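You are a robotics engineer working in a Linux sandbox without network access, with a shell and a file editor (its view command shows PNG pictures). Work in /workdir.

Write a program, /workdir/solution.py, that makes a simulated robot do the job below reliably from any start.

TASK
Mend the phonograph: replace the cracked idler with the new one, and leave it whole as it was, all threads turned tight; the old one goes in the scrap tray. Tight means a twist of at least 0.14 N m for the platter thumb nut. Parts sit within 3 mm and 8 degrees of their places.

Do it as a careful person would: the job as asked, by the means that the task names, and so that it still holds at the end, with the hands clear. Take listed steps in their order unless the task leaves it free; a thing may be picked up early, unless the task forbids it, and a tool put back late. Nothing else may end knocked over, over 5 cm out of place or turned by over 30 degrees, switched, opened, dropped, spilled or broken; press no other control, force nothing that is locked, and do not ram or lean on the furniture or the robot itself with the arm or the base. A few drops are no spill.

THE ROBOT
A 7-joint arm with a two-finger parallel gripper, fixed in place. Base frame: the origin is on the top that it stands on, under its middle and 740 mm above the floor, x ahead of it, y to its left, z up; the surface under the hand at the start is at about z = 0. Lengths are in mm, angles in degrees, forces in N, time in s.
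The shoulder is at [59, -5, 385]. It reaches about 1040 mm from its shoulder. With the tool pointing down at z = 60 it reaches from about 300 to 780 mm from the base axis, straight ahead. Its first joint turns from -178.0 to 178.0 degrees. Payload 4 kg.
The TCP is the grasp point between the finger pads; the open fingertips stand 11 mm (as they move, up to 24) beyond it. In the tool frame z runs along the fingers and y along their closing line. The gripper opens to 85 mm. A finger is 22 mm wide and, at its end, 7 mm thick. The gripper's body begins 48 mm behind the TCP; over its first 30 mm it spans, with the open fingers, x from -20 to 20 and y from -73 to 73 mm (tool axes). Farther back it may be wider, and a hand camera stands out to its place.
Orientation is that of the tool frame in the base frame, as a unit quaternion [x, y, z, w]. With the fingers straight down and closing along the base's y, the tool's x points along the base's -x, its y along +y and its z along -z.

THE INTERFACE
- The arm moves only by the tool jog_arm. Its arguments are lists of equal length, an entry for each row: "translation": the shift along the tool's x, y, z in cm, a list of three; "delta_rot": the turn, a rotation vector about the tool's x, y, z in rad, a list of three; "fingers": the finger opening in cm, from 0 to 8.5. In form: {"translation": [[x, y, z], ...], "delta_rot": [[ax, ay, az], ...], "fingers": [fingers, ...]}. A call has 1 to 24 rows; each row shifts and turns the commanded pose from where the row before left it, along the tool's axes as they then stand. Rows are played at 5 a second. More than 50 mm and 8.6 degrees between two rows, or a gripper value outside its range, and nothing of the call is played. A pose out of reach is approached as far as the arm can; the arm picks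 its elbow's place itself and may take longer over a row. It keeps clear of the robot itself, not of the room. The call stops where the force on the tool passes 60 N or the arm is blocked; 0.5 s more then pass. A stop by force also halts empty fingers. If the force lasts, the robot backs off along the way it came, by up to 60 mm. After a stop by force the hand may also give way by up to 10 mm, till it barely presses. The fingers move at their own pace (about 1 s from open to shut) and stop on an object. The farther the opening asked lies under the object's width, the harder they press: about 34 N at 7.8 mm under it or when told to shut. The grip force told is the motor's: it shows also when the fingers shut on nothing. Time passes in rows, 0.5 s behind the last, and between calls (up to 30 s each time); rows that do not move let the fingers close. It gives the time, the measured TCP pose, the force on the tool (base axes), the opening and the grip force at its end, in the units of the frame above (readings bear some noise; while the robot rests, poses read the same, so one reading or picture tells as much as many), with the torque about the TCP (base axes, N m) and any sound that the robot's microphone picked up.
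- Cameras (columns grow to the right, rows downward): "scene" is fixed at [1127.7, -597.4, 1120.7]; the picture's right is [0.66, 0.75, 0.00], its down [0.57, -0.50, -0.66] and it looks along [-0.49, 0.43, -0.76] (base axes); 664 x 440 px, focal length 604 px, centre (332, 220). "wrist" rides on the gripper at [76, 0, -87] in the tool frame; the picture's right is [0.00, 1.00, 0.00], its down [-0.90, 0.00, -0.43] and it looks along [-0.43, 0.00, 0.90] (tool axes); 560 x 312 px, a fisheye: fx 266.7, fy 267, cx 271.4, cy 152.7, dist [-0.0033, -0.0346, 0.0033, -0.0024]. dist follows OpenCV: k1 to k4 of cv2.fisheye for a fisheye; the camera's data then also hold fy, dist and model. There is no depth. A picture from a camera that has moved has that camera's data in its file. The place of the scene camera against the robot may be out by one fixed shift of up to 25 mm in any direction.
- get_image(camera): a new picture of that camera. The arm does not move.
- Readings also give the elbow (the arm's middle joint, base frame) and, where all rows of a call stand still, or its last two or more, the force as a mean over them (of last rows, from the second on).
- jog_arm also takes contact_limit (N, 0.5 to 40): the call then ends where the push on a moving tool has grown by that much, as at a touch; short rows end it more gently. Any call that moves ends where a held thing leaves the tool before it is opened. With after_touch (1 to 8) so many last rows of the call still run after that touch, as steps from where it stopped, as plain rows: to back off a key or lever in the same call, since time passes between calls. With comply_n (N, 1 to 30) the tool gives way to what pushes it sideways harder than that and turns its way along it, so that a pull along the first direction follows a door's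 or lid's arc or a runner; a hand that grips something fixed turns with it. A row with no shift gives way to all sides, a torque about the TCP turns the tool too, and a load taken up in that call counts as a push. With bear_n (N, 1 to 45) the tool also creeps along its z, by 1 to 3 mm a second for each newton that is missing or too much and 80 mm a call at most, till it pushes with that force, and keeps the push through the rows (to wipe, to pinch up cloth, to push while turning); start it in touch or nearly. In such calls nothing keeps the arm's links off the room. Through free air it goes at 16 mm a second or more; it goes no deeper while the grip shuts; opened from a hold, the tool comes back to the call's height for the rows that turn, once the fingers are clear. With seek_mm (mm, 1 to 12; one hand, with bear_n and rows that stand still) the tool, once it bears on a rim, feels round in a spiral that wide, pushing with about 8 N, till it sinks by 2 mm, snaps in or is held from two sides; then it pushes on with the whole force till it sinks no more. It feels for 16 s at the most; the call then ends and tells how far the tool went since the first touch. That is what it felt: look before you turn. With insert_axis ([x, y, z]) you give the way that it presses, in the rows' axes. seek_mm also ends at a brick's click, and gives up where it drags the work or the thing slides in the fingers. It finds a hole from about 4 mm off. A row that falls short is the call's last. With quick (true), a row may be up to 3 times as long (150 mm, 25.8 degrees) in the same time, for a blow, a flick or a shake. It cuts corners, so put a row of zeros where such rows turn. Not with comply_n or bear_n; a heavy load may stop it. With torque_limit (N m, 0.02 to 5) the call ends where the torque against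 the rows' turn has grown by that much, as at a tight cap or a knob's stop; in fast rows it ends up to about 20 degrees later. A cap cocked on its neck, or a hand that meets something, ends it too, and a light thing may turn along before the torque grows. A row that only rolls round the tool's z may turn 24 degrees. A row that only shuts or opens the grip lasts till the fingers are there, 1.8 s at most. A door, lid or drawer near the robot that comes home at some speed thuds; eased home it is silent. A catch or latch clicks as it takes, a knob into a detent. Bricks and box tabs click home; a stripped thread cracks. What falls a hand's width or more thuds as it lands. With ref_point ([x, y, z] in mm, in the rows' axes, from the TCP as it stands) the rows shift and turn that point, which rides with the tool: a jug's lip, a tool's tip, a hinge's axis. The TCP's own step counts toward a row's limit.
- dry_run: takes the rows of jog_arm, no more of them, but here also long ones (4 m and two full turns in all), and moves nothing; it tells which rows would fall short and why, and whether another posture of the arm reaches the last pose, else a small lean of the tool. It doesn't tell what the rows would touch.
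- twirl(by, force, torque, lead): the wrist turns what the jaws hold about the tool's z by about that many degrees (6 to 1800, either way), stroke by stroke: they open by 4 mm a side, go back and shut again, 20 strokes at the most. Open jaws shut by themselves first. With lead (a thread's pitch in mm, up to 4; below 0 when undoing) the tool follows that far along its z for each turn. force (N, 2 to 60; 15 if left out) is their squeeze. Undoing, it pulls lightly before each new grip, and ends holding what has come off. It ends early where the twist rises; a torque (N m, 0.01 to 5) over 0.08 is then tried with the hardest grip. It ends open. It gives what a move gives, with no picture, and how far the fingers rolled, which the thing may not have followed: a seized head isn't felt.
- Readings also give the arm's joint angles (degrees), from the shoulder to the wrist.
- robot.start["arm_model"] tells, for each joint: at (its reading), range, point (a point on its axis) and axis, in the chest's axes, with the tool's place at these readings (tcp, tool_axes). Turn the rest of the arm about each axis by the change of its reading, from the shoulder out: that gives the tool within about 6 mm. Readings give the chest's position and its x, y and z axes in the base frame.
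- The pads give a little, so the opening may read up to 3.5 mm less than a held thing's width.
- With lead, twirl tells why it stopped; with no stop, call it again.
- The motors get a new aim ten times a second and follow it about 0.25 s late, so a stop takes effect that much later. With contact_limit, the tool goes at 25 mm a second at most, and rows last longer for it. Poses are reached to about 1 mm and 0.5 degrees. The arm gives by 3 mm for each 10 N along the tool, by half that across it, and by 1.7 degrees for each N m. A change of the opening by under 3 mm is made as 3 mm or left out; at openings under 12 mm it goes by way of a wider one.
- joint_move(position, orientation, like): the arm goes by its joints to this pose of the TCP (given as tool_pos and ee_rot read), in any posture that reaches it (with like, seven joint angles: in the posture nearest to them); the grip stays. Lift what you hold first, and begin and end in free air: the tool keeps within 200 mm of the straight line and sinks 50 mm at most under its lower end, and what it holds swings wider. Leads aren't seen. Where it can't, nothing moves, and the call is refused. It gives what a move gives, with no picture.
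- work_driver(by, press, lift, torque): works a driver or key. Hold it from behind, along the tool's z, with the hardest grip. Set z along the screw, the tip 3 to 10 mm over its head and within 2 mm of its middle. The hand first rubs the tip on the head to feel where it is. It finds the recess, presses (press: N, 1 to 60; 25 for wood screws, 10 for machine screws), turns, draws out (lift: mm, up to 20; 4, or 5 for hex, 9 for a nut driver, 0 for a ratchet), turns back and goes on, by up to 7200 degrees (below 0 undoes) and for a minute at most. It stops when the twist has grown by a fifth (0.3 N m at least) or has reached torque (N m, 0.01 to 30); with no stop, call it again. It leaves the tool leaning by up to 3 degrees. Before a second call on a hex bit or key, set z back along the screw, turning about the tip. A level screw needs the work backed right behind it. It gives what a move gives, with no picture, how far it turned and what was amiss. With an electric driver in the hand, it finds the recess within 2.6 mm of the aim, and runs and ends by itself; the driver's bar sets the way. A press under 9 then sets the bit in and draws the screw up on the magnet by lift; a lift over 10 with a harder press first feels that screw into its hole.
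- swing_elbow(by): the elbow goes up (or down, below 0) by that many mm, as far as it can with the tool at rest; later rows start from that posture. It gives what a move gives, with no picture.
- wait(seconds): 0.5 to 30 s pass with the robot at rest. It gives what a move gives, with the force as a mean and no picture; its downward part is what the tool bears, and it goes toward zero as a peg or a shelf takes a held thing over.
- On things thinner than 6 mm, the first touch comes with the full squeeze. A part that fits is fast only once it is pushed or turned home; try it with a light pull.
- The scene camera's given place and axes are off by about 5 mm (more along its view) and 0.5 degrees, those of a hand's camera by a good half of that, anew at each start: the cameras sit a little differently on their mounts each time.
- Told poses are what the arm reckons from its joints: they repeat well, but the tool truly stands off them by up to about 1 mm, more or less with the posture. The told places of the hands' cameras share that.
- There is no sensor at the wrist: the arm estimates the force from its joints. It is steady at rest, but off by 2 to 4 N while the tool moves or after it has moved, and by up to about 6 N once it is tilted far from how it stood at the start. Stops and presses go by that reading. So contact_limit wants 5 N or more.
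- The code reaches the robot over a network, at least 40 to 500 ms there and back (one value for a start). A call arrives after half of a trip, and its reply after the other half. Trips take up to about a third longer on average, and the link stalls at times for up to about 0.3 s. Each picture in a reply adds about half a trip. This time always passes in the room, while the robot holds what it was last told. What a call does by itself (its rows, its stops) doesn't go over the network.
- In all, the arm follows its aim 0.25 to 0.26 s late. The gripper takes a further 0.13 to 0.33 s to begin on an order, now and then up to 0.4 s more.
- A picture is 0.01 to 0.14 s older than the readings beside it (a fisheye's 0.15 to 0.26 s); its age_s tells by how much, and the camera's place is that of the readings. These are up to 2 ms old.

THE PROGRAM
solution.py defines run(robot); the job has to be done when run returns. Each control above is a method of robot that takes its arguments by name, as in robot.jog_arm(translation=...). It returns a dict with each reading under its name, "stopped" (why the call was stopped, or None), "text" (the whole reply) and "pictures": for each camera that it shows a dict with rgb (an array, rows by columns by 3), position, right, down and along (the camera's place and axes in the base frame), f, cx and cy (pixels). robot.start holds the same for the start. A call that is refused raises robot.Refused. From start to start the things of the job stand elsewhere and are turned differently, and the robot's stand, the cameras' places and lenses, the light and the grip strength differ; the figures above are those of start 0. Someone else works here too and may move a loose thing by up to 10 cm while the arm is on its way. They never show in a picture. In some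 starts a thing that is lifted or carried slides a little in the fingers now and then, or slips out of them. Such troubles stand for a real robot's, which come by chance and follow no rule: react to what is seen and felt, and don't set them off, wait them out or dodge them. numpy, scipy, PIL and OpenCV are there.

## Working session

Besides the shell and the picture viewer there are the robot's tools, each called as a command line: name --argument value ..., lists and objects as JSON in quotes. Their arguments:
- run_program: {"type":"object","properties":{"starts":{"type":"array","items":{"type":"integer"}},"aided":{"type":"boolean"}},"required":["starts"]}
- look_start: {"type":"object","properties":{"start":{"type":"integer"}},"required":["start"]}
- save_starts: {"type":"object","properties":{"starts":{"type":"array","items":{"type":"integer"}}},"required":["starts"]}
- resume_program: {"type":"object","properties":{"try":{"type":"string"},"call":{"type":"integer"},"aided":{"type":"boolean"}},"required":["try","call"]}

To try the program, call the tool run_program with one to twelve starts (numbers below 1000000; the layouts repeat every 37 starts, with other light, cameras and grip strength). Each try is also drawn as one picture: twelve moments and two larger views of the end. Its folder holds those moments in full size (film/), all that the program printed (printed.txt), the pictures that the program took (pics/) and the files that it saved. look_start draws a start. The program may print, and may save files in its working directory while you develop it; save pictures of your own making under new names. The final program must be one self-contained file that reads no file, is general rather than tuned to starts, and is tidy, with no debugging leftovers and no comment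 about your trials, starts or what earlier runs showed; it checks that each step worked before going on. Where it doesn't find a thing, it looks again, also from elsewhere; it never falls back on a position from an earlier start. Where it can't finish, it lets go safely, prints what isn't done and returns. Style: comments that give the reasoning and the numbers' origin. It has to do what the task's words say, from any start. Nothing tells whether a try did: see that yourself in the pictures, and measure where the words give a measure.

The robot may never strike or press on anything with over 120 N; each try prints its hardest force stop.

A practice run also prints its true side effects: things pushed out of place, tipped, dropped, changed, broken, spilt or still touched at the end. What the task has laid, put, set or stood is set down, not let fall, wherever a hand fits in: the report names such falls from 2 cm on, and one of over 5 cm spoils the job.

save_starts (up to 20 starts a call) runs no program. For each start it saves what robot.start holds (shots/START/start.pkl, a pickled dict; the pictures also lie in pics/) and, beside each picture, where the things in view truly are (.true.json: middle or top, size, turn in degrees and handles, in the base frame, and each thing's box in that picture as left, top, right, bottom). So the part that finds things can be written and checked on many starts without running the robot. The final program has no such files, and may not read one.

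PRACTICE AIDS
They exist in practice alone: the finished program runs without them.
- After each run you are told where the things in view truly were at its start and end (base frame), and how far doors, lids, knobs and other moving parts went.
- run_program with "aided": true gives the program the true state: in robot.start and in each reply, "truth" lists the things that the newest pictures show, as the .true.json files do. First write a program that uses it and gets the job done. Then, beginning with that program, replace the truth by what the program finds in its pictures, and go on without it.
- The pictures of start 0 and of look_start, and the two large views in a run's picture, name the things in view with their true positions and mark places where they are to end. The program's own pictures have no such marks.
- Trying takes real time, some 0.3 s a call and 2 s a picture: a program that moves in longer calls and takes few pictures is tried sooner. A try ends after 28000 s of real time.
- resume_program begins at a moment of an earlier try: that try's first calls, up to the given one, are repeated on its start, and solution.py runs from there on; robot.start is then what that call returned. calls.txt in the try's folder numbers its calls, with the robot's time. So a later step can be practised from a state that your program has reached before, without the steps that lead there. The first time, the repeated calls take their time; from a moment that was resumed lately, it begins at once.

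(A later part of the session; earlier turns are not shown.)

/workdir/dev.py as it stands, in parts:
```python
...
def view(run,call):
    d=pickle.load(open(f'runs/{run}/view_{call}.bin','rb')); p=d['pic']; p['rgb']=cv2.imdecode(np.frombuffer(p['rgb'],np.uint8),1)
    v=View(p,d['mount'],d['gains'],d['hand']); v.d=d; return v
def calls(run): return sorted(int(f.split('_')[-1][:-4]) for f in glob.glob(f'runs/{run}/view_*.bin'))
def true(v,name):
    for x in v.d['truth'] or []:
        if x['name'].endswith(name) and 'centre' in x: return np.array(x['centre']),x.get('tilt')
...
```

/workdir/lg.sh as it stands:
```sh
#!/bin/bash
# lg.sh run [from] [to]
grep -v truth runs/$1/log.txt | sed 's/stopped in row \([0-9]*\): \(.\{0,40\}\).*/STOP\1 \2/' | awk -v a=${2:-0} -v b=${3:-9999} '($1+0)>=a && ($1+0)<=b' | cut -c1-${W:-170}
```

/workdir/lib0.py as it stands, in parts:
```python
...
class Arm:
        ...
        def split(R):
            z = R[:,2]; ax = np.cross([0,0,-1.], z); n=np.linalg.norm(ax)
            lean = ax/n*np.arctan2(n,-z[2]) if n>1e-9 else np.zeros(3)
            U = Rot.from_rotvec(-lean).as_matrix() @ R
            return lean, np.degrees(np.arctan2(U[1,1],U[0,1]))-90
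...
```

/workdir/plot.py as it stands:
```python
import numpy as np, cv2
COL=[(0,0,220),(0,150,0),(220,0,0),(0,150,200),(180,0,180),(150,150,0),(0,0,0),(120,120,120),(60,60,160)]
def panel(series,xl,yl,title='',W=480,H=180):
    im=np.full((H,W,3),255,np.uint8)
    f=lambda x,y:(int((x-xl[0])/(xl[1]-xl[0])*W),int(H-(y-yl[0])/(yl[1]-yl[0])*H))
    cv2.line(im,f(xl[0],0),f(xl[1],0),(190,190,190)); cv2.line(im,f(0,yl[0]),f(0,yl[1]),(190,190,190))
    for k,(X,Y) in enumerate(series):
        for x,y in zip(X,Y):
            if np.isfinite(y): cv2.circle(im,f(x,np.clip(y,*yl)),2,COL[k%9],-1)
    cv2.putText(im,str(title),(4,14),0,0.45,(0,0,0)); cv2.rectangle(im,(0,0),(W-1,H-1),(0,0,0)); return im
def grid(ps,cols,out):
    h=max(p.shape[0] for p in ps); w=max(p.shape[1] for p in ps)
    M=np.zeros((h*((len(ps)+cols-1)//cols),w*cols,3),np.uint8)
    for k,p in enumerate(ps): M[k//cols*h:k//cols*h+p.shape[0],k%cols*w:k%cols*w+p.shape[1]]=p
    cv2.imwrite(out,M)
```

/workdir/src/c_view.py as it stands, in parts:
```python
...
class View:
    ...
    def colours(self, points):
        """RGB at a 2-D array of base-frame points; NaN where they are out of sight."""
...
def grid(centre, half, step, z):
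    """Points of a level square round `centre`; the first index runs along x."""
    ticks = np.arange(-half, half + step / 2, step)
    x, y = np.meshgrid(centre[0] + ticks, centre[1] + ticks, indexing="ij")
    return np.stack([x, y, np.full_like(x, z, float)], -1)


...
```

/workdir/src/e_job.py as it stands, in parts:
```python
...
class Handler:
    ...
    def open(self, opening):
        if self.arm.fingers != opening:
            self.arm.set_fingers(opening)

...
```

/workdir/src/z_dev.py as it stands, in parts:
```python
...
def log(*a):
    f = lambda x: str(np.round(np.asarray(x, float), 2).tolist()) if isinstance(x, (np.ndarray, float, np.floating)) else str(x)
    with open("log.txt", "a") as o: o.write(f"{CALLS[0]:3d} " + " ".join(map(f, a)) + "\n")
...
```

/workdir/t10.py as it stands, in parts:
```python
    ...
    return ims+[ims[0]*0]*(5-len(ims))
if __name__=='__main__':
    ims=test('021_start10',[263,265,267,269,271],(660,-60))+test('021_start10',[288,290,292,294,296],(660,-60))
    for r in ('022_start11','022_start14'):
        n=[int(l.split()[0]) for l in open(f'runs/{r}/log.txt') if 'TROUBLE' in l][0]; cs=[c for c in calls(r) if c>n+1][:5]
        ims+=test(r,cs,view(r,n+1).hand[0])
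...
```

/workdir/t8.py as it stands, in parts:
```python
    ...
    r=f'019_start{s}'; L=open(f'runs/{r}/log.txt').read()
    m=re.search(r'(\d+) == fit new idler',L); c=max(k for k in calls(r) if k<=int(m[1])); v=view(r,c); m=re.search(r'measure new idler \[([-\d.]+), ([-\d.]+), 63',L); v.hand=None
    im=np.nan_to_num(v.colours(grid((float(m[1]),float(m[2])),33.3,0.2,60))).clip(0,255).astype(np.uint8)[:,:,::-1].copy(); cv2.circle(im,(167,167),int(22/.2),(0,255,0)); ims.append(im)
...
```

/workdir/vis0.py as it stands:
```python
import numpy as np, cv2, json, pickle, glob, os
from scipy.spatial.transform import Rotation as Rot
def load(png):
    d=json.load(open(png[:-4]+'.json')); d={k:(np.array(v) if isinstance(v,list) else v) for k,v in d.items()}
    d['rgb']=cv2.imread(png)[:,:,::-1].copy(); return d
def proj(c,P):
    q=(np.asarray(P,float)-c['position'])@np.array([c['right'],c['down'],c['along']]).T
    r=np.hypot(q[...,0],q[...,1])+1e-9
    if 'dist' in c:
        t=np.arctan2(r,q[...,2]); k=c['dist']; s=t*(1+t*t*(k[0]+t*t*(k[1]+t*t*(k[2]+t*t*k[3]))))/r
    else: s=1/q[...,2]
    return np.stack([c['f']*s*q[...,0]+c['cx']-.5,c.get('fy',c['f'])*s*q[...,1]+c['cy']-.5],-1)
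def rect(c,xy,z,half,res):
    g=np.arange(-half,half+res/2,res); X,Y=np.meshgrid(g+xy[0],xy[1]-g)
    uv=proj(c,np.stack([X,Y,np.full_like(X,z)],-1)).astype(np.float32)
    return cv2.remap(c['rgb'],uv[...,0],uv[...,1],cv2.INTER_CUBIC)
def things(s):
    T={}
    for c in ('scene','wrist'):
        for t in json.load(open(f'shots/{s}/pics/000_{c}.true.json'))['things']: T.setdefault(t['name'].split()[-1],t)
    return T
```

run_program --starts '[2,5,7,9,14,15,16,18,20,22,28,36]' --aided true

```text
start 2: the program ran to its end; ended at 414 s after 195 calls; force stops 0; side effects: ph worn was dropped, not set down; picture: runs/025_start2/film.png
truly, at the start (base frame, mm): phonograph deck middle [417.0, -46.0, 61.0], turned -32.0 degrees; new idler middle [818.0, -90.0, 6.0], turned -136.0 degrees; phonograph platter middle [392.0, -30.0, 87.0], turned -32.0 degrees; platter thumb nut middle [392.0, -30.0, 120.0], turned -32.0 degrees; scrap tray top [690.0, -127.0, 4.0], turned 170.0 degrees; scrap tray middle [690.0, -127.0, 11.0], turned 170.0 degrees
truly, at the end (base frame, mm): phonograph deck middle [417.0, -46.0, 61.0], turned -32.0 degrees; new idler middle [818.0, -90.0, 6.0], turned -136.0 degrees; phonograph platter middle [270.0, 271.0, 24.0], turned 26.0 degrees; idler cap middle [646.0, 22.0, 6.0], turned 119.0 degrees; platter thumb nut middle [576.0, 75.0, 9.0], turned -84.0 degrees; cracked idler middle [591.0, 7.0, 6.0], turned -72.0 degrees; scrap tray top [690.0, -127.0, 4.0], turned 170.0 degrees; scrap tray middle [690.0, -127.0, 11.0], turned 170.0 degrees; phonograph leaflet middle [628.0, 317.0, 133.0], turned -2.0 degrees
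Trouble: a move fell short: DROPPED
Trouble: a move fell short: DROPPED
EXC on.py", line 1330, in free_hand
    self.search(hold.part)
    ~~~~~~~~~~~^^^^^^^^^^^
  File "solution.py", line 695, in search
    fallen = self.find_fallen(views, thing, point if near is None else near)
  File "solution.py", line 1466, in ff
    raise RuntimeError("tumbled")
RuntimeError: tumbled

start 5: the program ran to its end; ended at 366 s after 171 calls; force stops 0; side effects: ph platter is still touched; picture: runs/025_start5/film.png
truly, at the start (base frame, mm): phonograph deck middle [435.0, 56.0, 61.0], turned 33.0 degrees; new idler middle [592.0, 222.0, 6.0], turned -10.0 degrees; phonograph platter middle [410.0, 40.0, 87.0], turned 33.0 degrees; platter thumb nut middle [410.0, 40.0, 120.0], turned 33.0 degrees; scrap tray top [692.0, 370.0, 4.0], turned 10.0 degrees
truly, at the end (base frame, mm): phonograph deck middle [435.0, 56.0, 61.0], turned 33.0 degrees; new idler middle [592.0, 222.0, 6.0], turned -10.0 degrees; phonograph platter middle [539.0, 214.0, 189.0], turned 53.0 degrees; idler cap middle [407.0, -18.0, 81.0], turned 33.0 degrees; cracked idler middle [407.0, -18.0, 69.0], turned 33.0 degrees; scrap tray top [692.0, 370.0, 4.0], turned 10.0 degrees; scrap tray middle [692.0, 370.0, 11.0], turned 10.0 degrees; phonograph leaflet middle [304.0, 379.0, 133.0], turned 25.0 degrees
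Trouble: a move fell short: DROPPED
Trouble: a move fell short: DROPPED
Trouble: there is no room for the platter
Trouble: there is no room for the platter
Trouble: there is no room for the platter
Trouble: there is no room for the platter
Trouble: there is no room for the platter
Trouble: there is no room for the platter
Trouble: there is no room for the platter
Trouble: there is no room for the platter
Not done: take off the platter, find the cracked idler, take off the cap, scrap the cracked idler, fit the new idler, fit the cap, fit the platter, start the thumb nut, tighten the thumb nut

start 7: the program ran to its end; ended at 303 s after 159 calls; force stops 0; side effects: none; picture: runs/025_start7/film.png
truly, at the start (base frame, mm): phonograph deck middle [444.0, -70.0, 61.0], turned 18.0 degrees; new idler middle [833.0, -90.0, 6.0], turned 24.0 degrees; phonograph platter middle [416.0, -79.0, 87.0], turned 18.0 degrees; platter thumb nut middle [416.0, -79.0, 120.0], turned 18.0 degrees; scrap tray top [716.0, -37.0, 4.0], turned -4.0 degrees
truly, at the end (base frame, mm): phonograph deck middle [443.0, -69.0, 61.0], turned 17.0 degrees; new idler middle [833.0, -90.0, 6.0], turned 24.0 degrees; phonograph platter middle [665.0, -206.0, 24.0], turned 101.0 degrees; idler cap middle [507.0, -221.0, 6.0], turned -127.0 degrees; platter thumb nut middle [605.0, -6.0, 9.0], turned -18.0 degrees; cracked idler middle [397.0, -133.0, 69.0], turned 17.0 degrees; scrap tray top [716.0, -37.0, 4.0], turned -4.0 degrees; scrap tray middle [716.0, -37.0, 11.0], turned -4.0 degrees
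Trouble: a move fell short: DROPPED
EXC on.py", line 1330, in free_hand
    self.search(hold.part)
    ~~~~~~~~~~~^^^^^^^^^^^
  File "solution.py", line 695, in search
    fallen = self.find_fallen(views, thing, point if near is None else near)
  File "solution.py", line 1466, in ff
    raise RuntimeError("tumbled")
RuntimeError: tumbled

start 9: the program ran to its end; ended at 569 s after 302 calls; force stops 0; side effects: none; picture: runs/025_start9/film.png
truly, at the start (base frame, mm): phonograph deck middle [274.0, 308.0, 61.0], turned 33.0 degrees; new idler middle [544.0, 461.0, 6.0], turned 164.0 degrees; phonograph platter middle [249.0, 291.0, 87.0], turned 33.0 degrees; platter thumb nut middle [249.0, 291.0, 120.0], turned 33.0 degrees; scrap tray top [459.0, 525.0, 4.0], turned 47.0 degrees; phonograph leaflet middle [14.0, 497.0, 133.0], turned 37.0 degrees
truly, at the end (base frame, mm): phonograph deck middle [274.0, 308.0, 61.0], turned 33.0 degrees; new idler middle [439.0, 360.0, 6.0], turned -165.0 degrees; phonograph platter middle [306.0, 670.0, 24.0], turned 13.0 degrees; idler cap middle [422.0, 421.0, 6.0], turned 145.0 degrees; platter thumb nut middle [468.0, 397.0, 9.0], turned -38.0 degrees; cracked idler middle [457.0, 526.0, 10.0], turned 11.0 degrees; scrap tray top [459.0, 525.0, 4.0], turned 47.0 degrees; scrap tray middle [459.0, 525.0, 11.0], turned 47.0 degrees; phonograph leaflet middle [14.0, 497.0, 133.0], turned 37.0 degrees
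Trouble: a move fell short: DROPPED
Trouble: a move fell short: DROPPED
Trouble: a move fell short: DROPPED
Trouble: a move fell short: DROPPED
Trouble: a move fell short: DROPPED
Trouble: a move fell short: DROPPED
EXC on.py", line 1330, in free_hand
    self.search(hold.part)
    ~~~~~~~~~~~^^^^^^^^^^^
  File "solution.py", line 695, in search
    fallen = self.find_fallen(views, thing, point if near is None else near)
  File "solution.py", line 1466, in ff
    raise RuntimeError("tumbled")
RuntimeError: tumbled

start 14: the program ran to its end; ended at 375 s after 206 calls; force stops 0; side effects: ph platter is still touched; picture: runs/025_start14/film.png
truly, at the start (base frame, mm): phonograph deck middle [314.0, 355.0, 61.0], turned 45.0 degrees; new idler middle [538.0, 393.0, 6.0], turned 73.0 degrees; phonograph platter middle [293.0, 334.0, 87.0], turned 45.0 degrees; platter thumb nut middle [293.0, 334.0, 120.0], turned 45.0 degrees; scrap tray top [528.0, 600.0, 4.0], turned 66.0 degrees; phonograph leaflet middle [91.0, 518.0, 133.0], turned 41.0 degrees
truly, at the end (base frame, mm): phonograph deck middle [314.0, 355.0, 61.0], turned 45.0 degrees; new idler middle [538.0, 393.0, 6.0], turned 73.0 degrees; phonograph platter middle [291.0, 335.0, 166.0], turned 44.0 degrees; idler cap middle [303.0, 277.0, 81.0], turned 45.0 degrees; platter thumb nut middle [470.0, 452.0, 9.0], turned 2.0 degrees; cracked idler middle [303.0, 277.0, 69.0], turned 45.0 degrees; scrap tray top [528.0, 600.0, 4.0], turned 66.0 degrees; phonograph leaflet middle [91.0, 518.0, 133.0], turned 41.0 degrees; scrap tray middle [528.0, 600.0, 11.0], turned 66.0 degrees
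Trouble: a move fell short: DROPPED
Trouble: a move fell short: DROPPED
Trouble: there is no room for the platter
Trouble: there is no room for the platter
Trouble: there is no room for the platter
Trouble: there is no room for the platter
Trouble: a move fell short: DROPPED
Trouble: a move fell short: DROPPED
Trouble: there is no room for the platter
Trouble: there is no room for the platter
Trouble: there is no room for the platter
Not done: take off the platter, find the cracked idler, take off the cap, scrap the cracked idler, fit the new idler, fit the cap, fit the platter, start the thumb nut, tighten the thumb nut

start 15: the program ran to its end; ended at 1145 s after 637 calls; force stops 0; side effects: none; picture: runs/025_start15/film.png
truly, at the start (base frame, mm): phonograph deck middle [394.0, 91.0, 61.0], turned 8.0 degrees; new idler middle [699.0, 393.0, 6.0], turned -122.0 degrees; phonograph platter middle [364.0, 87.0, 87.0], turned 8.0 degrees; platter thumb nut middle [364.0, 87.0, 120.0], turned 8.0 degrees; scrap tray top [545.0, 305.0, 4.0], turned 142.0 degrees; scrap tray middle [545.0, 305.0, 11.0], turned 142.0 degrees; phonograph leaflet middle [354.0, 509.0, 133.0], turned 36.0 degrees
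truly, at the end (base frame, mm): phonograph deck middle [394.0, 91.0, 61.0], turned 8.0 degrees; new idler middle [699.0, 393.0, 6.0], turned -122.0 degrees; phonograph platter middle [364.0, 87.0, 87.0], turned 8.0 degrees; platter thumb nut middle [375.0, 211.0, 9.0], turned 47.0 degrees; scrap tray top [545.0, 305.0, 4.0], turned 142.0 degrees; scrap tray middle [545.0, 305.0, 11.0], turned 142.0 degrees; phonograph leaflet middle [354.0, 509.0, 133.0], turned 36.0 degrees
Trouble: a move fell short: DROPPED
Trouble: the thumb nut cannot be made out
Trouble: the thumb nut cannot be made out
Trouble: the thumb nut cannot be made out
Trouble: the thumb nut cannot be made out
Trouble: the thumb nut cannot be made out
Trouble: the thumb nut cannot be made out
Not done: take off the thumb nut, take off the platter, find the cracked idler, take off the cap, scrap the cracked idler, fit the new idler, fit the cap, fit the platter, start the thumb nut, tighten the thumb nut

start 16: the program ran to its end; ended at 363 s after 196 calls; force stops 0; side effects: ph worn was dropped, not set down; picture: runs/025_start16/film.png
truly, at the start (base frame, mm): phonograph deck middle [411.0, -87.0, 61.0], turned 12.0 degrees; new idler middle [733.0, -63.0, 6.0], turned -115.0 degrees; phonograph platter middle [382.0, -94.0, 87.0], turned 12.0 degrees; platter thumb nut middle [382.0, -94.0, 120.0], turned 12.0 degrees; scrap tray top [704.0, 52.0, 4.0], turned -11.0 degrees
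truly, at the end (base frame, mm): phonograph deck middle [411.0, -87.0, 61.0], turned 12.0 degrees; new idler middle [733.0, -63.0, 6.0], turned -115.0 degrees; phonograph platter middle [786.0, 214.0, 24.0], turned 45.0 degrees; idler cap middle [602.0, -35.0, 6.0], turned -66.0 degrees; platter thumb nut middle [633.0, -96.0, 9.0], turned -40.0 degrees; cracked idler middle [396.0, -119.0, 65.0], turned -81.0 degrees; scrap tray top [704.0, 52.0, 4.0], turned -11.0 degrees; scrap tray middle [704.0, 52.0, 11.0], turned -11.0 degrees; phonograph leaflet middle [474.0, 279.0, 133.0], turned -7.0 degrees
Trouble: a move fell short: DROPPED
Trouble: a move fell short: DROPPED
EXC on.py", line 1330, in free_hand
    self.search(hold.part)
    ~~~~~~~~~~~^^^^^^^^^^^
  File "solution.py", line 695, in search
    fallen = self.find_fallen(views, thing, point if near is None else near)
  File "solution.py", line 1466, in ff
    raise RuntimeError("tumbled")
RuntimeError: tumbled

start 18: the program ran to its end; ended at 474 s after 241 calls; force stops 0; side effects: none; picture: runs/025_start18/film.png
truly, at the start (base frame, mm): phonograph deck middle [278.0, -282.0, 61.0], turned -80.0 degrees; new idler middle [386.0, -540.0, 6.0], turned 76.0 degrees; phonograph platter middle [273.0, -253.0, 87.0], turned -80.0 degrees; platter thumb nut middle [273.0, -253.0, 120.0], turned -80.0 degrees; scrap tray top [527.0, -574.0, 4.0], turned -152.0 degrees; phonograph leaflet middle [609.0, -215.0, 133.0], turned -44.0 degrees
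truly, at the end (base frame, mm): phonograph deck middle [278.0, -282.0, 61.0], turned -80.0 degrees; new idler middle [386.0, -540.0, 6.0], turned 76.0 degrees; phonograph platter middle [504.0, -390.0, 24.0], turned 51.0 degrees; idler cap middle [99.0, -339.0, 6.0], turned -102.0 degrees; platter thumb nut middle [329.0, -479.0, 9.0], turned -157.0 degrees; cracked idler middle [528.0, -588.0, 10.0], turned -24.0 degrees; scrap tray top [527.0, -574.0, 4.0], turned -152.0 degrees; scrap tray middle [527.0, -574.0, 11.0], turned -152.0 degrees; phonograph leaflet middle [609.0, -215.0, 133.0], turned -44.0 degrees
Trouble: a move fell short: DROPPED
Trouble: a move fell short: DROPPED
Trouble: a move fell short: DROPPED
Trouble: a move fell short: DROPPED
EXC on.py", line 1330, in free_hand
    self.search(hold.part)
    ~~~~~~~~~~~^^^^^^^^^^^
  File "solution.py", line 695, in search
    fallen = self.find_fallen(views, thing, point if near is None else near)
  File "solution.py", line 1466, in ff
    raise RuntimeError("tumbled")
RuntimeError: tumbled

start 20: the program ran to its end; ended at 555 s after 313 calls; force stops 0; side effects: none; picture: runs/025_start20/film.png
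truly, at the start (base frame, mm): phonograph deck middle [472.0, 64.0, 61.0], turned -13.0 degrees; new idler middle [685.0, 97.0, 6.0], turned -16.0 degrees; phonograph platter middle [443.0, 70.0, 87.0], turned -13.0 degrees; platter thumb nut middle [443.0, 70.0, 120.0], turned -13.0 degrees; scrap tray top [868.0, 49.0, 4.0], turned 50.0 degrees; phonograph leaflet middle [439.0, 371.0, 133.0], turned 7.0 degrees; scrap tray middle [868.0, 49.0, 11.0], turned 50.0 degrees
truly, at the end (base frame, mm): phonograph deck middle [472.0, 64.0, 61.0], turned -13.0 degrees; new idler middle [676.0, 134.0, 20.0], turned 8.0 degrees; phonograph platter middle [740.0, 214.0, 24.0], turned -6.0 degrees; idler cap middle [383.0, -104.0, 6.0], turned 60.0 degrees; platter thumb nut middle [660.0, 29.0, 9.0], turned 51.0 degrees; cracked idler middle [864.0, 47.0, 10.0], turned 100.0 degrees; scrap tray top [868.0, 49.0, 4.0], turned 50.0 degrees; scrap tray middle [868.0, 49.0, 11.0], turned 50.0 degrees; phonograph leaflet middle [439.0, 371.0, 133.0], turned 7.0 degrees
Trouble: a move fell short: DROPPED
Trouble: a move fell short: DROPPED
Trouble: a move fell short: DROPPED
Trouble: a move fell short: DROPPED
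Trouble: a move fell short: DROPPED
Trouble: a move fell short: DROPPED
EXC on.py", line 1330, in free_hand
    self.search(hold.part)
    ~~~~~~~~~~~^^^^^^^^^^^
  File "solution.py", line 695, in search
    fallen = self.find_fallen(views, thing, point if near is None else near)
  File "solution.py", line 1466, in ff
    raise RuntimeError("tumbled")
RuntimeError: tumbled

start 22: the program ran to its end; ended at 469 s after 246 calls; force stops 0; side effects: none; picture: runs/025_start22/film.png
truly, at the start (base frame, mm): phonograph deck middle [487.0, 1.0, 61.0], turned 30.0 degrees; new idler middle [708.0, -86.0, 6.0], turned -33.0 degrees; phonograph platter middle [461.0, -14.0, 87.0], turned 30.0 degrees; platter thumb nut middle [461.0, -14.0, 120.0], turned 30.0 degrees; scrap tray top [860.0, -100.0, 4.0], turned -12.0 degrees; phonograph leaflet middle [654.0, 304.0, 133.0], turned 3.0 degrees
truly, at the end (base frame, mm): phonograph deck middle [486.0, 1.0, 61.0], turned 30.0 degrees; new idler middle [708.0, -86.0, 6.0], turned -33.0 degrees; phonograph platter middle [299.0, 244.0, 24.0], turned 159.0 degrees; idler cap middle [621.0, -121.0, 6.0], turned 91.0 degrees; platter thumb nut middle [710.0, 61.0, 9.0], turned -28.0 degrees; cracked idler middle [791.0, -97.0, 21.0], turned 107.0 degrees; scrap tray top [860.0, -100.0, 4.0], turned -12.0 degrees; scrap tray middle [860.0, -100.0, 11.0], turned -12.0 degrees; phonograph leaflet middle [654.0, 304.0, 133.0], turned 3.0 degrees
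Trouble: a move fell short: DROPPED
Trouble: a move fell short: DROPPED
Trouble: a move fell short: DROPPED
Trouble: a move fell short: DROPPED
EXC on.py", line 1330, in free_hand
    self.search(hold.part)
    ~~~~~~~~~~~^^^^^^^^^^^
  File "solution.py", line 695, in search
    fallen = self.find_fallen(views, thing, point if near is None else near)
  File "solution.py", line 1466, in ff
    raise RuntimeError("tumbled")
RuntimeError: tumbled

start 28: the program ran to its end; ended at 447 s after 209 calls; force stops 0; side effects: none; picture: runs/025_start28/film.png
truly, at the start (base frame, mm): phonograph deck middle [461.0, 25.0, 61.0], turned -24.0 degrees; new idler middle [725.0, -132.0, 6.0], turned 14.0 degrees; phonograph platter middle [434.0, 37.0, 87.0], turned -24.0 degrees; platter thumb nut middle [434.0, 37.0, 120.0], turned -24.0 degrees; scrap tray top [767.0, -13.0, 4.0], turned -9.0 degrees
truly, at the end (base frame, mm): phonograph deck middle [461.0, 25.0, 61.0], turned -24.0 degrees; new idler middle [725.0, -132.0, 6.0], turned 14.0 degrees; phonograph platter middle [272.0, 213.0, 24.0], turned 54.0 degrees; idler cap middle [384.0, 8.0, 81.0], turned -24.0 degrees; platter thumb nut middle [585.0, 206.0, 9.0], turned -13.0 degrees; cracked idler middle [384.0, 8.0, 69.0], turned -24.0 degrees; scrap tray top [767.0, -13.0, 4.0], turned -9.0 degrees; phonograph leaflet middle [634.0, 345.0, 133.0], turned 3.0 degrees
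Trouble: a move fell short: DROPPED
Trouble: a move fell short: DROPPED
Trouble: a move fell short: DROPPED
Trouble: a move fell short: out of reach
Trouble: a move fell short: DROPPED
Trouble: a move fell short: out of reach
Trouble: a move fell short: out of reach
Trouble: a move fell short: out of reach
Trouble: a move fell short: out of reach
Trouble: a move fell short: out of reach
Not done: take off the platter, find the cracked idler, take off the cap, scrap the cracked idler, fit the new idler, fit the cap, fit the platter, start the thumb nut, tighten the thumb nut

start 36: the program ran to its end; ended at 686 s after 365 calls; force stops 0; side effects: none; picture: runs/025_start36/film.png
truly, at the start (base frame, mm): phonograph deck middle [383.0, -69.0, 61.0], turned 14.0 degrees; new idler middle [463.0, -252.0, 6.0], turned 132.0 degrees; phonograph platter middle [354.0, -76.0, 87.0], turned 14.0 degrees; platter thumb nut middle [354.0, -76.0, 120.0], turned 14.0 degrees; scrap tray top [660.0, -145.0, 4.0], turned 37.0 degrees; scrap tray middle [660.0, -145.0, 11.0], turned 37.0 degrees
truly, at the end (base frame, mm): phonograph deck middle [383.0, -69.0, 61.0], turned 14.0 degrees; phonograph platter middle [354.0, -76.0, 87.0], turned 70.0 degrees; platter thumb nut middle [354.0, -76.0, 125.0], turned -169.0 degrees; cracked idler middle [666.0, -149.0, 10.0], turned 102.0 degrees; scrap tray top [666.0, -152.0, 4.0], turned 33.0 degrees; phonograph leaflet middle [413.0, 237.0, 133.0], turned -9.0 degrees; scrap tray middle [666.0, -152.0, 11.0], turned 33.0 degrees
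Trouble: a move fell short: DROPPED
Trouble: a move fell short: DROPPED
Trouble: a move fell short: DROPPED
Trouble: a move fell short: DROPPED
Trouble: a move fell short: DROPPED
The phonograph is mended.
```

```bash
cd /workdir && for r in runs/025_*; do echo "-- $(basename $r)"; grep -E "DROPPED [a-z]|LANDED|salvage" $r/log.txt | sed 's/near.*//; s/\.0\b//g; s/[][(),]//g' | awk '/DROPPED/{printf "%s", $0; next} /LANDED/{$1="";$2=""; print " ->" $0; next} {print "      " $0}' | cut -c1-130; done
```

```text
-- 025_start14
 98 DROPPED thumb nut 489.7 465.3 123.2 ->  thumb nut 470 452 9 0
125 DROPPED platter 291.9 333.7 151.5 ->  platter 292 334 87 0
      146 salvage platter 290.98 334.82 62.81 0.02 -0.01 1 0 0 -0.27 short -0.39 37.1
157 DROPPED platter 291.3 335.3 207.8 ->  platter 293 334 87 0
      178 salvage platter 290.96 334.91 62.86 0.02 -0.02 1 0 0 0.43 short 0.87 37.1
180 DROPPED platter 290.6 334.3 149 ->  platter 292 334 87 0
      201 salvage platter 290.84 334.78 62.46 0.02 -0.01 1 0 0 -0.28 short 0.57 37.1
-- 025_start15
 98 DROPPED thumb nut 378.2 196.4 134.6 ->  thumb nut 375 211 9 0
 ->  thumb nut 375 211 9 0
 ->  thumb nut 375 211 9 0
 ->  thumb nut 375 211 9 0
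 ->  thumb nut 375 211 9 0
 ->  thumb nut 375 211 9 0
 ->  thumb nut 375 211 9 0
 ->  thumb nut 375 211 9 0
 ->  thumb nut 375 211 9 0
 ->  thumb nut 375 211 9 0
 ->  thumb nut 375 211 9 0
 ->  thumb nut 375 211 9 0
 ->  thumb nut 375 211 9 0
 ->  thumb nut 375 211 9 0
 ->  thumb nut 375 211 9 0
 ->  thumb nut 375 211 9 0
 ->  thumb nut 375 211 9 0
 ->  thumb nut 375 211 9 0
 ->  thumb nut 375 211 9 0
 ->  thumb nut 375 211 9 0
 ->  thumb nut 375 211 9 0
 ->  thumb nut 375 211 9 0
 ->  thumb nut 375 211 9 0
 ->  thumb nut 375 211 9 0
 ->  thumb nut 375 211 9 0
 ->  thumb nut 375 211 9 0
 ->  thumb nut 375 211 9 0
 ->  thumb nut 375 211 9 0
 ->  thumb nut 375 211 9 0
 ->  thumb nut 375 211 9 0
 ->  thumb nut 375 211 9 0
-- 025_start16
148 DROPPED cracked idler 357.7 -148.1 118.8 ->  cracked idler 359 -147 69 0
      170 salvage cracked idler 359 -147 63 0 0 1 135 0 0 short 1.5 44
174 DROPPED cracked idler 360.4 -124.2 157.1 ->  cracked idler 396 -119 65 173
-- 025_start18
112 DROPPED platter 318.6 -285 193.8 ->  platter 301 -268 108 19
      133 salvage platter 295.55 -262.93 85.7 0.29 -0.15 0.94 15 0 -19.21 short 0.87 38.1
135 DROPPED platter 311.6 -273 173.5 ->  platter 303 -267 108 19
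      157 salvage platter 296.01 -261.29 85.27 0.29 -0.1 0.95 30 0 -18.05 short 0.51 37.7
161 DROPPED platter 352.8 -297.4 193.2 ->  platter 348 -259 93 20
      182 salvage platter 339.54 -259.98 70.1 0.31 0.02 0.95 -135 0 18.23 short 1.07 38.5
225 DROPPED cracked idler 508.8 -539.2 78.9 ->  cracked idler 528 -588 10 180
-- 025_start2
148 DROPPED cracked idler 464 -98.6 160.1 ->  cracked idler 446 -96 64 0
      169 salvage cracked idler 446 -96 58 0 0 1 -15 0 0 short 1.2 44
173 DROPPED cracked idler 603 28.6 126.8 ->  cracked idler 591 7 6 180
-- 025_start20
 98 DROPPED thumb nut 528.8 49.9 162.3 ->  thumb nut 493 59 104 0
      119 salvage thumb nut 493 59 95.5 0 0 1 0 0 0 short 1 28.1
164 DROPPED cap 396.7 -22.4 108.4 ->  cap 383 -104 6 0
193 DROPPED cracked idler 676.8 48 122 ->  cracked idler 679 45 15 27
      214 salvage cracked idler 679 45 9 0 0 1 15 0 0 short 0.2 44.9
216 DROPPED cracked idler 679.1 45.1 53 ->  cracked idler 676 44 17 32
      237 salvage cracked idler 676 44 11 0 0 1 15 0 0 short -0.1 44.4
266 DROPPED cracked idler 864.8 47.1 58.9 ->  cracked idler 864 47 10 0
291 DROPPED new idler 684.9 97.6 108.1 ->  new idler 676 134 20 126
-- 025_start22
111 DROPPED platter 461.2 -13.5 187.5 ->  platter 460 -14 87 0
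      132 salvage platter 459.22 -12.8 62.57 0 -0.01 1 0 0 -0.13 short 1.15 37.2
134 DROPPED platter 459.3 -12.4 139.5 ->  platter 461 -14 87 0
      155 salvage platter 459.37 -12.09 62.35 0.02 -0 1 0 0 -1.1 short 1.1 37.2
159 DROPPED platter 338 134.6 129.5 ->  platter 361 109 58 25
      180 salvage platter 366.95 98.57 37.67 -0.21 0.37 0.91 -75 0 24.97 short 0.11 38.1
230 DROPPED cracked idler 811.4 -92.6 66.8 ->  cracked idler 791 -97 21 52
-- 025_start28
 99 DROPPED thumb nut 529.5 99.1 134.2 ->  thumb nut 496 78 103 1
      120 salvage thumb nut 496 78 94.5 0 0 1 0 0 0 short 0.8 28.1
122 DROPPED thumb nut 495.9 78.6 132.9 ->  thumb nut 496 79 103 1
      143 salvage thumb nut 496 79 94.5 0 0 1 0 0 0 short -0.8 28.1
147 DROPPED thumb nut 597.5 115.9 127 ->  thumb nut 585 206 9 0
179 DROPPED platter 272 214.1 82.2
-- 025_start36
134 DROPPED cap 333.8 -129.6 120.7 ->  cap 333 -131 82 0
      156 salvage cap 333 -131 76.5 0 0 1 -45 0 0 short 0.1 15.7
189 DROPPED new idler 441.5 -177.8 126.3 ->  new idler 443 -195 6 0
258 DROPPED platter 606.2 -35.4 142.4 ->  platter 613 -25 35 8
      280 salvage platter 614.21 -26.09 11.23 -0.05 0.11 0.99 -60 0 7.15 short 0.43 38
284 DROPPED platter 749.9 64.2 82.1 ->  platter 731 41 24 0
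309 DROPPED platter 592.3 -34 193.3 ->  platter 613 19 24 0
-- 025_start5
111 DROPPED platter 569.3 208.9 195.1 ->  platter 535 188 83 41
      132 salvage platter 525.46 174.16 66.02 0.32 0.55 0.77 45 0 -39.52 short 1.6 38.4
134 DROPPED platter 540.3 207.5 134.2 ->  platter 532 191 82 41
      156 salvage platter 521.79 175.92 65.41 0.32 0.57 0.76 45 0 -40.67 short 0.94 37.7
-- 025_start7
137 DROPPED cap 501 -206.6 117.5 ->  cap 507 -221 6 180
-- 025_start9
111 DROPPED platter 249.4 291.9 183.9 ->  platter 249 291 87 0
      132 salvage platter 247.76 293.5 61.79 0 0.02 1 0 0 -0.97 short -0.37 38
136 DROPPED platter 280.9 357.6 193.1 ->  platter 258 342 104 16
      158 salvage platter 257.59 337.07 80.12 0.04 0.29 0.96 15 0 -16.72 short 1.2 37.2
199 DROPPED cracked idler 384 430.3 131.8 ->  cracked idler 495 416 6 0
224 DROPPED cracked idler 474.2 443.8 101.6 ->  cracked idler 491 427 6 0
252 DROPPED cracked idler 459.5 528 56.1 ->  cracked idler 457 526 10 0
280 DROPPED new idler 410.7 345.2 160.1 ->  new idler 439 360 6 180
```

```bash
cd /workdir && cat > fl.py <<'E'
from dev import *
def crop(r,c,name,half=35):
    v=view(r,c); t=true(v,name)
    if t is None: return np.zeros((280,280,3),np.uint8)
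    im=np.nan_to_num(v.colours(grid(t[0],half,half/140,t[0][2]+5))).clip(0,255).astype(np.uint8)[:280,:280,::-1].copy()
    cv2.putText(im,f'{r[4:]} {c} {name} {t[1]}',(3,13),0,.4,(0,255,255)); return im
if __name__=='__main__':
    ims=[]
    for r,name in(('025_start9','new idler'),('025_start7','cap'),('025_start2','cracked idler'),('025_start20','new idler')):
        cs=calls(r)[-4:-1]; ims+=[crop(r,c,name,20 if name=='cap' else 35) for c in cs]
    n=[int(l.split()[0]) for l in open('runs/025_start9/log.txt') if 'measure new idler' in l][0]; ims.append(crop('025_start9',n,'new idler'))
    for r in('025_start9','025_start2'):
        n=[int(l.split()[0]) for l in open(f'runs/{r}/log.txt') if 'measure cap' in l][0]; ims.append(crop(r,n,'cap',20))
    mont(ims,6,'v/a.png')
E
python fl.py; ./lg.sh 025_start28 176 200 | cut -c1-120; grep -E "^1(79|8[0-6]) " runs/025_start28/trace.txt | cut -c1-130
```

```text
179 DROPPED platter [272.0, 214.1, 82.2]
179 TROUBLE a move fell short: DROPPED
179 == trouble t= 408.0
186 TROUBLE a move fell short: out of reach
186 == trouble t= 420.6
191 TROUBLE a move fell short: out of reach
191 == trouble t= 425.9
196 TROUBLE a move fell short: out of reach
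196 == trouble t= 432.5
179 jog_arm t=408.0 p=[272.0, 214.1, 82.2] j=[175.4, -86.1, 95.0, 135.9, 90.8, 83.7, -91.1] e=[478.9, -22.0, 420.2] f=[1.8, 0.2, 0
181 jog_arm t=410.1 p=[272.0, 214.1, 82.2] j=[175.4, -86.1, 95.0, 135.9, 90.8, 83.7, -91.1] e=[478.9, -22.0, 420.2] f=[1.8, 0.3, 0
182 jog_arm t=411.4 p=[271.6, 214.2, 137.1] j=[174.4, -78.7, 87.2, 135.0, 80.1, 83.9, -89.2] e=[471.1, -29.0, 473.0] f=[1.5, -0.7,
183 jog_arm t=412.6 p=[271.3, 213.4, 200.1] j=[172.4, -71.7, 78.0, 131.6, 68.5, 86.4, -85.3] e=[455.2, -42.1, 523.1] f=[1.6, 0.8, 
184 jog_arm t=414.5 p=[271.2, 213.6, 200.0] j=[172.5, -71.7, 78.1, 131.5, 68.4, 86.4, -85.2] e=[455.9, -41.1, 522.9] f=[1.2, 0.6, 
185 jog_arm t=416.1 p=[284.5, 229.3, 230.2] j=[172.6, -69.1, 75.8, 125.8, 64.8, 88.5, -80.3] e=[448.9, -40.0, 541.0] f=[0.7, 0.3, 
186 jog_arm t=420.6 p=[285.9, 228.7, 231.0] j=[175.2, -29.5, 116.8, 125.6, 36.9, 46.3, -175.0] e=[263.1, -2.0, 754.0] f=[3.6, -1.1
```

View /workdir/v/a.png

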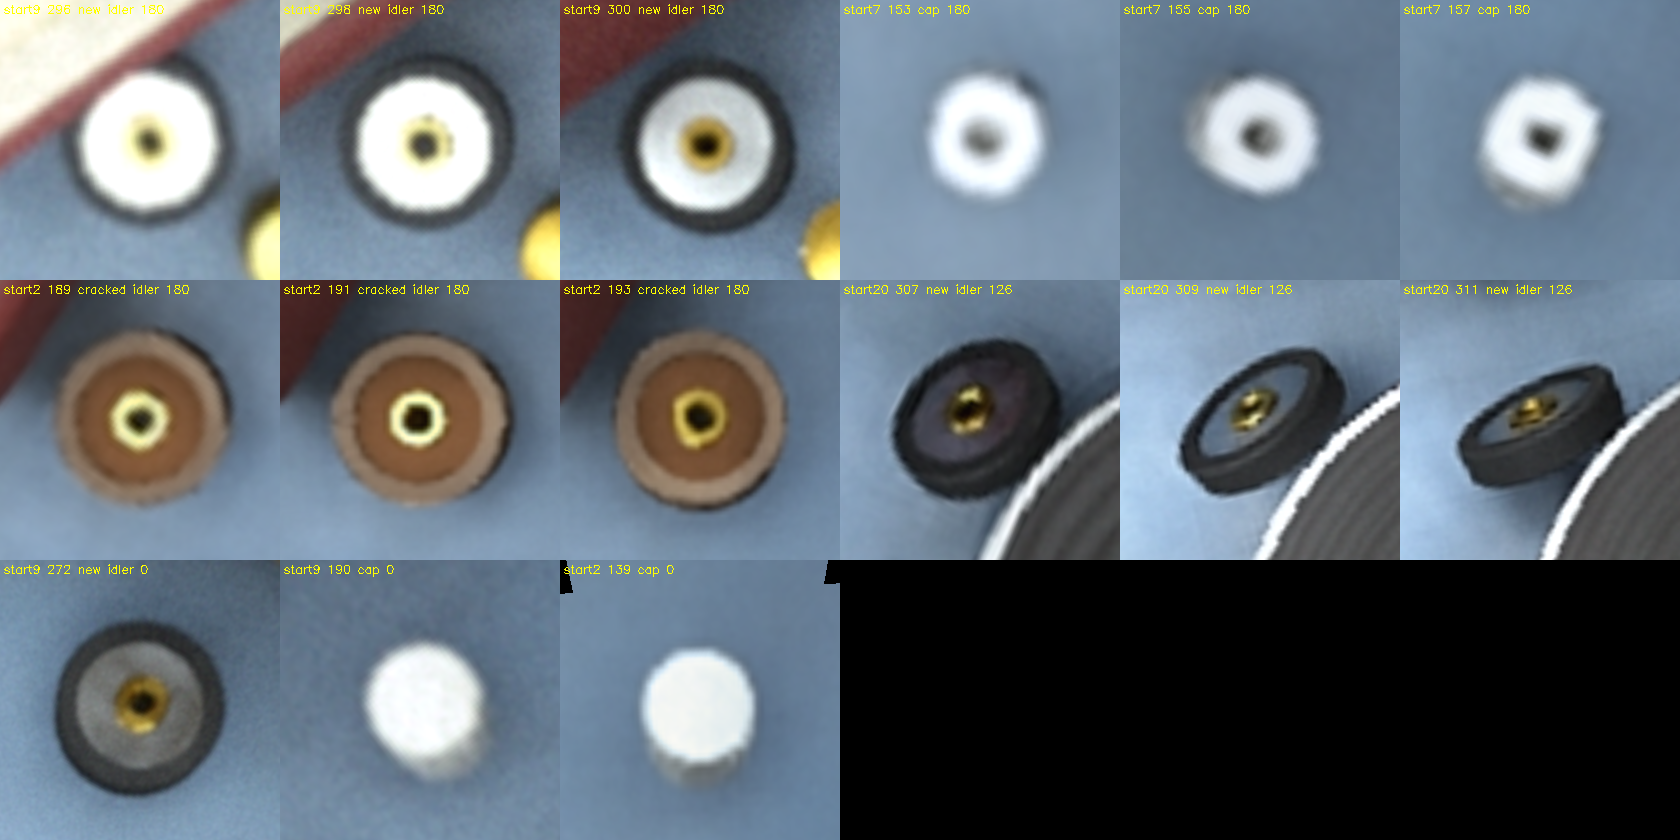

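```bash
cd /workdir && wc -l src/*.py && cat src/a_head.py src/b_arm.py
```

```text
   20 src/a_head.py
    6 src/a_head0.py
  150 src/b_arm.py
  151 src/c_view.py
  260 src/d_find.py
  796 src/e_job.py
   61 src/z_dev.py
 1444 total
"""Replace the cracked idler of a phonograph."""

from dataclasses import dataclass

import cv2
import numpy as np
from scipy import ndimage, optimize
from scipy.spatial.transform import Rotation as Rot

OPEN = 85.0
UP = np.array([0, 0, 1.0])


class Trouble(Exception):
    """A step that did not work."""


class OutOfReach(Trouble):
    """No stance of the arm gets at a part."""


# ------------------------------------------------------------------- the arm

def unit(degrees):
    return np.array([np.cos(np.radians(degrees)), np.sin(np.radians(degrees))])


def bearing(v):
    return float(np.degrees(np.arctan2(v[1], v[0])))


def wrap(degrees):
    return (degrees + 180) % 360 - 180


def at(xy, z):
    return np.array([xy[0], xy[1], z], float)


def tool_frame(heading, pitch=0.0):
    """Fingers down, the camera on the side of `heading`.  `pitch` swings the
    fingertips to that side about the closing line, which stays level: a part
    taken at some pitch stays upright at any heading while the pitch is kept."""
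    return Rot.from_euler("ZYX", [heading, -pitch, 180], degrees=True).as_matrix()


def split_frame(frame):
    """A tool frame as a heading and a lean (a level rotation vector)."""
    axis = np.cross([0, 0, -1.0], frame[:, 2])
    size = np.linalg.norm(axis)
    lean = axis * (np.arctan2(size, -frame[2, 2]) / max(size, 1e-9))
    return bearing(Rot.from_rotvec(-lean).apply(frame[:, 0])), lean


def tip_reach(opening):
    """How far the fingertips stand beyond the TCP, measured by touching the table."""
    return float(np.interp(opening, [0, 16, 28, 44, 60, 85], [24.2, 24.4, 23.7, 21.9, 18.9, 11]))


class Arm:
    """Moves in the base frame.  Rows add to the commanded pose, not to the measured
    one (which scatters round it by 0.3 mm), so the commanded pose is kept here."""

    def __init__(self, robot):
        self.robot = robot
        self.reply = robot.start
        self.fingers = OPEN
        model = robot.start["arm_model"]
        joints = np.array(model["point"])
        self.shoulder = at(joints[0], joints[1][2]) + robot.start["chest position"]
        self.hand_length = np.linalg.norm(joints[5] - model["tcp"])
        upper, fore = np.linalg.norm(joints[3] - joints[1]), np.linalg.norm(joints[5] - joints[3])
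        # Shoulder-to-wrist spans with the elbow 22 degrees from straight and 2 from folded.
        bends = np.radians([model["range"][3][1] - 2, 22])
        self.spans = np.sqrt(upper ** 2 + fore ** 2 + 2 * upper * fore * np.cos(bends))
        self.resync()

    pos = property(lambda self: np.array(self.reply["tool_pos"], float))
    frame = property(lambda self: Rot.from_quat(self.reply["ee_rot"]).as_matrix())
    force = property(lambda self: np.array(self.reply["wrist_force"], float))
    twist = property(lambda self: self.reply["moment"][2])
    width = property(lambda self: self.reply["grip_width"])

    def resync(self):
        self.aim, self.aim_frame = self.pos, self.frame

    def outward(self, xy):
        return bearing(xy[:2] - self.shoulder[:2])

    def wrist_roll(self):
        """The heading counted from outward, on the same turn as the last joint."""
        last_joint = self.reply["joint angles"][6]
        return last_joint + wrap(split_frame(self.aim_frame)[0] - self.outward(self.aim) - last_joint)

    def reaches(self, point, heading, pitch):
        wrist = point - self.hand_length * tool_frame(heading, pitch)[:, 2]
        return self.spans[0] <= np.linalg.norm(wrist - self.shoulder) <= self.spans[1]

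    def twisted(self):
        """Close to the base the wrist stands straight, and may come out of that turned
        over; the last joint's range then no longer lies round "camera outward"."""
        return abs(self.reply["joint angles"][4]) > 90

    def unfold(self, point, heading):
        """Go by the joints into the plain posture: elbow up, in the plane of the reach."""
        azimuth = self.outward(point)
        self.reply = self.robot.joint_move(
            position=point.tolist(), orientation=Rot.from_matrix(tool_frame(heading)).as_quat().tolist(),
            like=[azimuth, 25, 0, 95, 0, 60, wrap(heading - azimuth)])
        self.resync()

    def follow(self, points, heading=None, pitch=0.0, step=40.0, rest=0, **options):
        """Go along a polyline while turning evenly to heading and pitch (no heading:
        keep the frame).  Returns False where the robot cut the move short."""
        points = np.vstack([self.aim, points])
        along = np.r_[0, np.cumsum(np.linalg.norm(np.diff(points, axis=0), axis=1))]
        first, lean = split_frame(self.aim_frame)
        turn, swing = 0.0, np.zeros(3)
        if heading is not None:
            # The last joint has +-175 degrees about "camera outward": turn the way
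            # that keeps it in there, which is not always the shorter one.
            azimuth = self.outward(points[-1])
            turn = wrap(heading - azimuth) - self.wrist_roll() + wrap(azimuth - self.outward(points[0]))
            swing = split_frame(tool_frame(heading, pitch))[1] - lean
        # A row may turn 8.6 degrees at most.
        angle = abs(turn) + np.degrees(np.linalg.norm(swing))
        count = int(max(1, np.ceil(along[-1] / step), np.ceil(angle / 8)))
        shares = np.r_[np.linspace(0, 1, count + 1), np.ones(rest)]
        path = np.array([np.interp(shares * along[-1], along, c) for c in points.T]).T
        frames = [Rot.from_rotvec(lean + s * swing).as_matrix() @ tool_frame(first + s * turn)
                  for s in shares]
        for begin in range(0, len(shares) - 1, 24):
            rows = range(begin, min(begin + 24, len(shares) - 1))
            self.reply = self.robot.jog_arm(
                translation=[(frames[i].T @ (path[i + 1] - path[i]) / 10).tolist() for i in rows],
                delta_rot=[Rot.from_matrix(frames[i].T @ frames[i + 1]).as_rotvec().tolist()
                           for i in rows],
                fingers=[self.fingers / 10] * len(rows), **options)
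            if self.reply["stopped"] or "out of reach" in self.reply["text"]:
                self.resync()
                return False
        self.aim, self.aim_frame = path[-1], frames[-1]
        return True

    def move(self, points, heading=None, pitch=0.0, **options):
        """A move through free air.  There the measured pose tells of the commanded
        one, so part of the gap is booked against the command: this wears off the
        error that each resync brings in."""
        if not self.follow(points, heading, pitch, **options):
            raise Trouble(f"a move fell short: {self.reply['stopped'] or 'out of reach'}")
        self.aim = self.aim + 0.4 * (self.pos - self.aim)
        gap = Rot.from_matrix(self.frame @ self.aim_frame.T).as_rotvec()
        self.aim_frame = Rot.from_rotvec(0.4 * gap).as_matrix() @ self.aim_frame

    def set_fingers(self, opening):
        self.fingers = opening
        self.follow(self.aim, rest=1)

    def roll_to(self, roll, step=20.0):
        """Turn the upright hand on the spot; such rows may be longer than others."""
        turn = np.radians(self.wrist_roll() - roll)
        count = int(abs(turn) / np.radians(step)) + 1
        for rows in np.array_split(range(count), count // 25 + 1):
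            self.reply = self.robot.jog_arm(
                translation=[[0, 0, 0]] * len(rows), delta_rot=[[0, 0, turn / count]] * len(rows),
                fingers=[self.fingers / 10] * len(rows))
            if self.reply["stopped"]:
                self.resync()
                raise Trouble(f"a turn fell short: {self.reply['stopped']}")
        self.aim_frame = self.aim_frame @ Rot.from_euler("z", turn).as_matrix()
```

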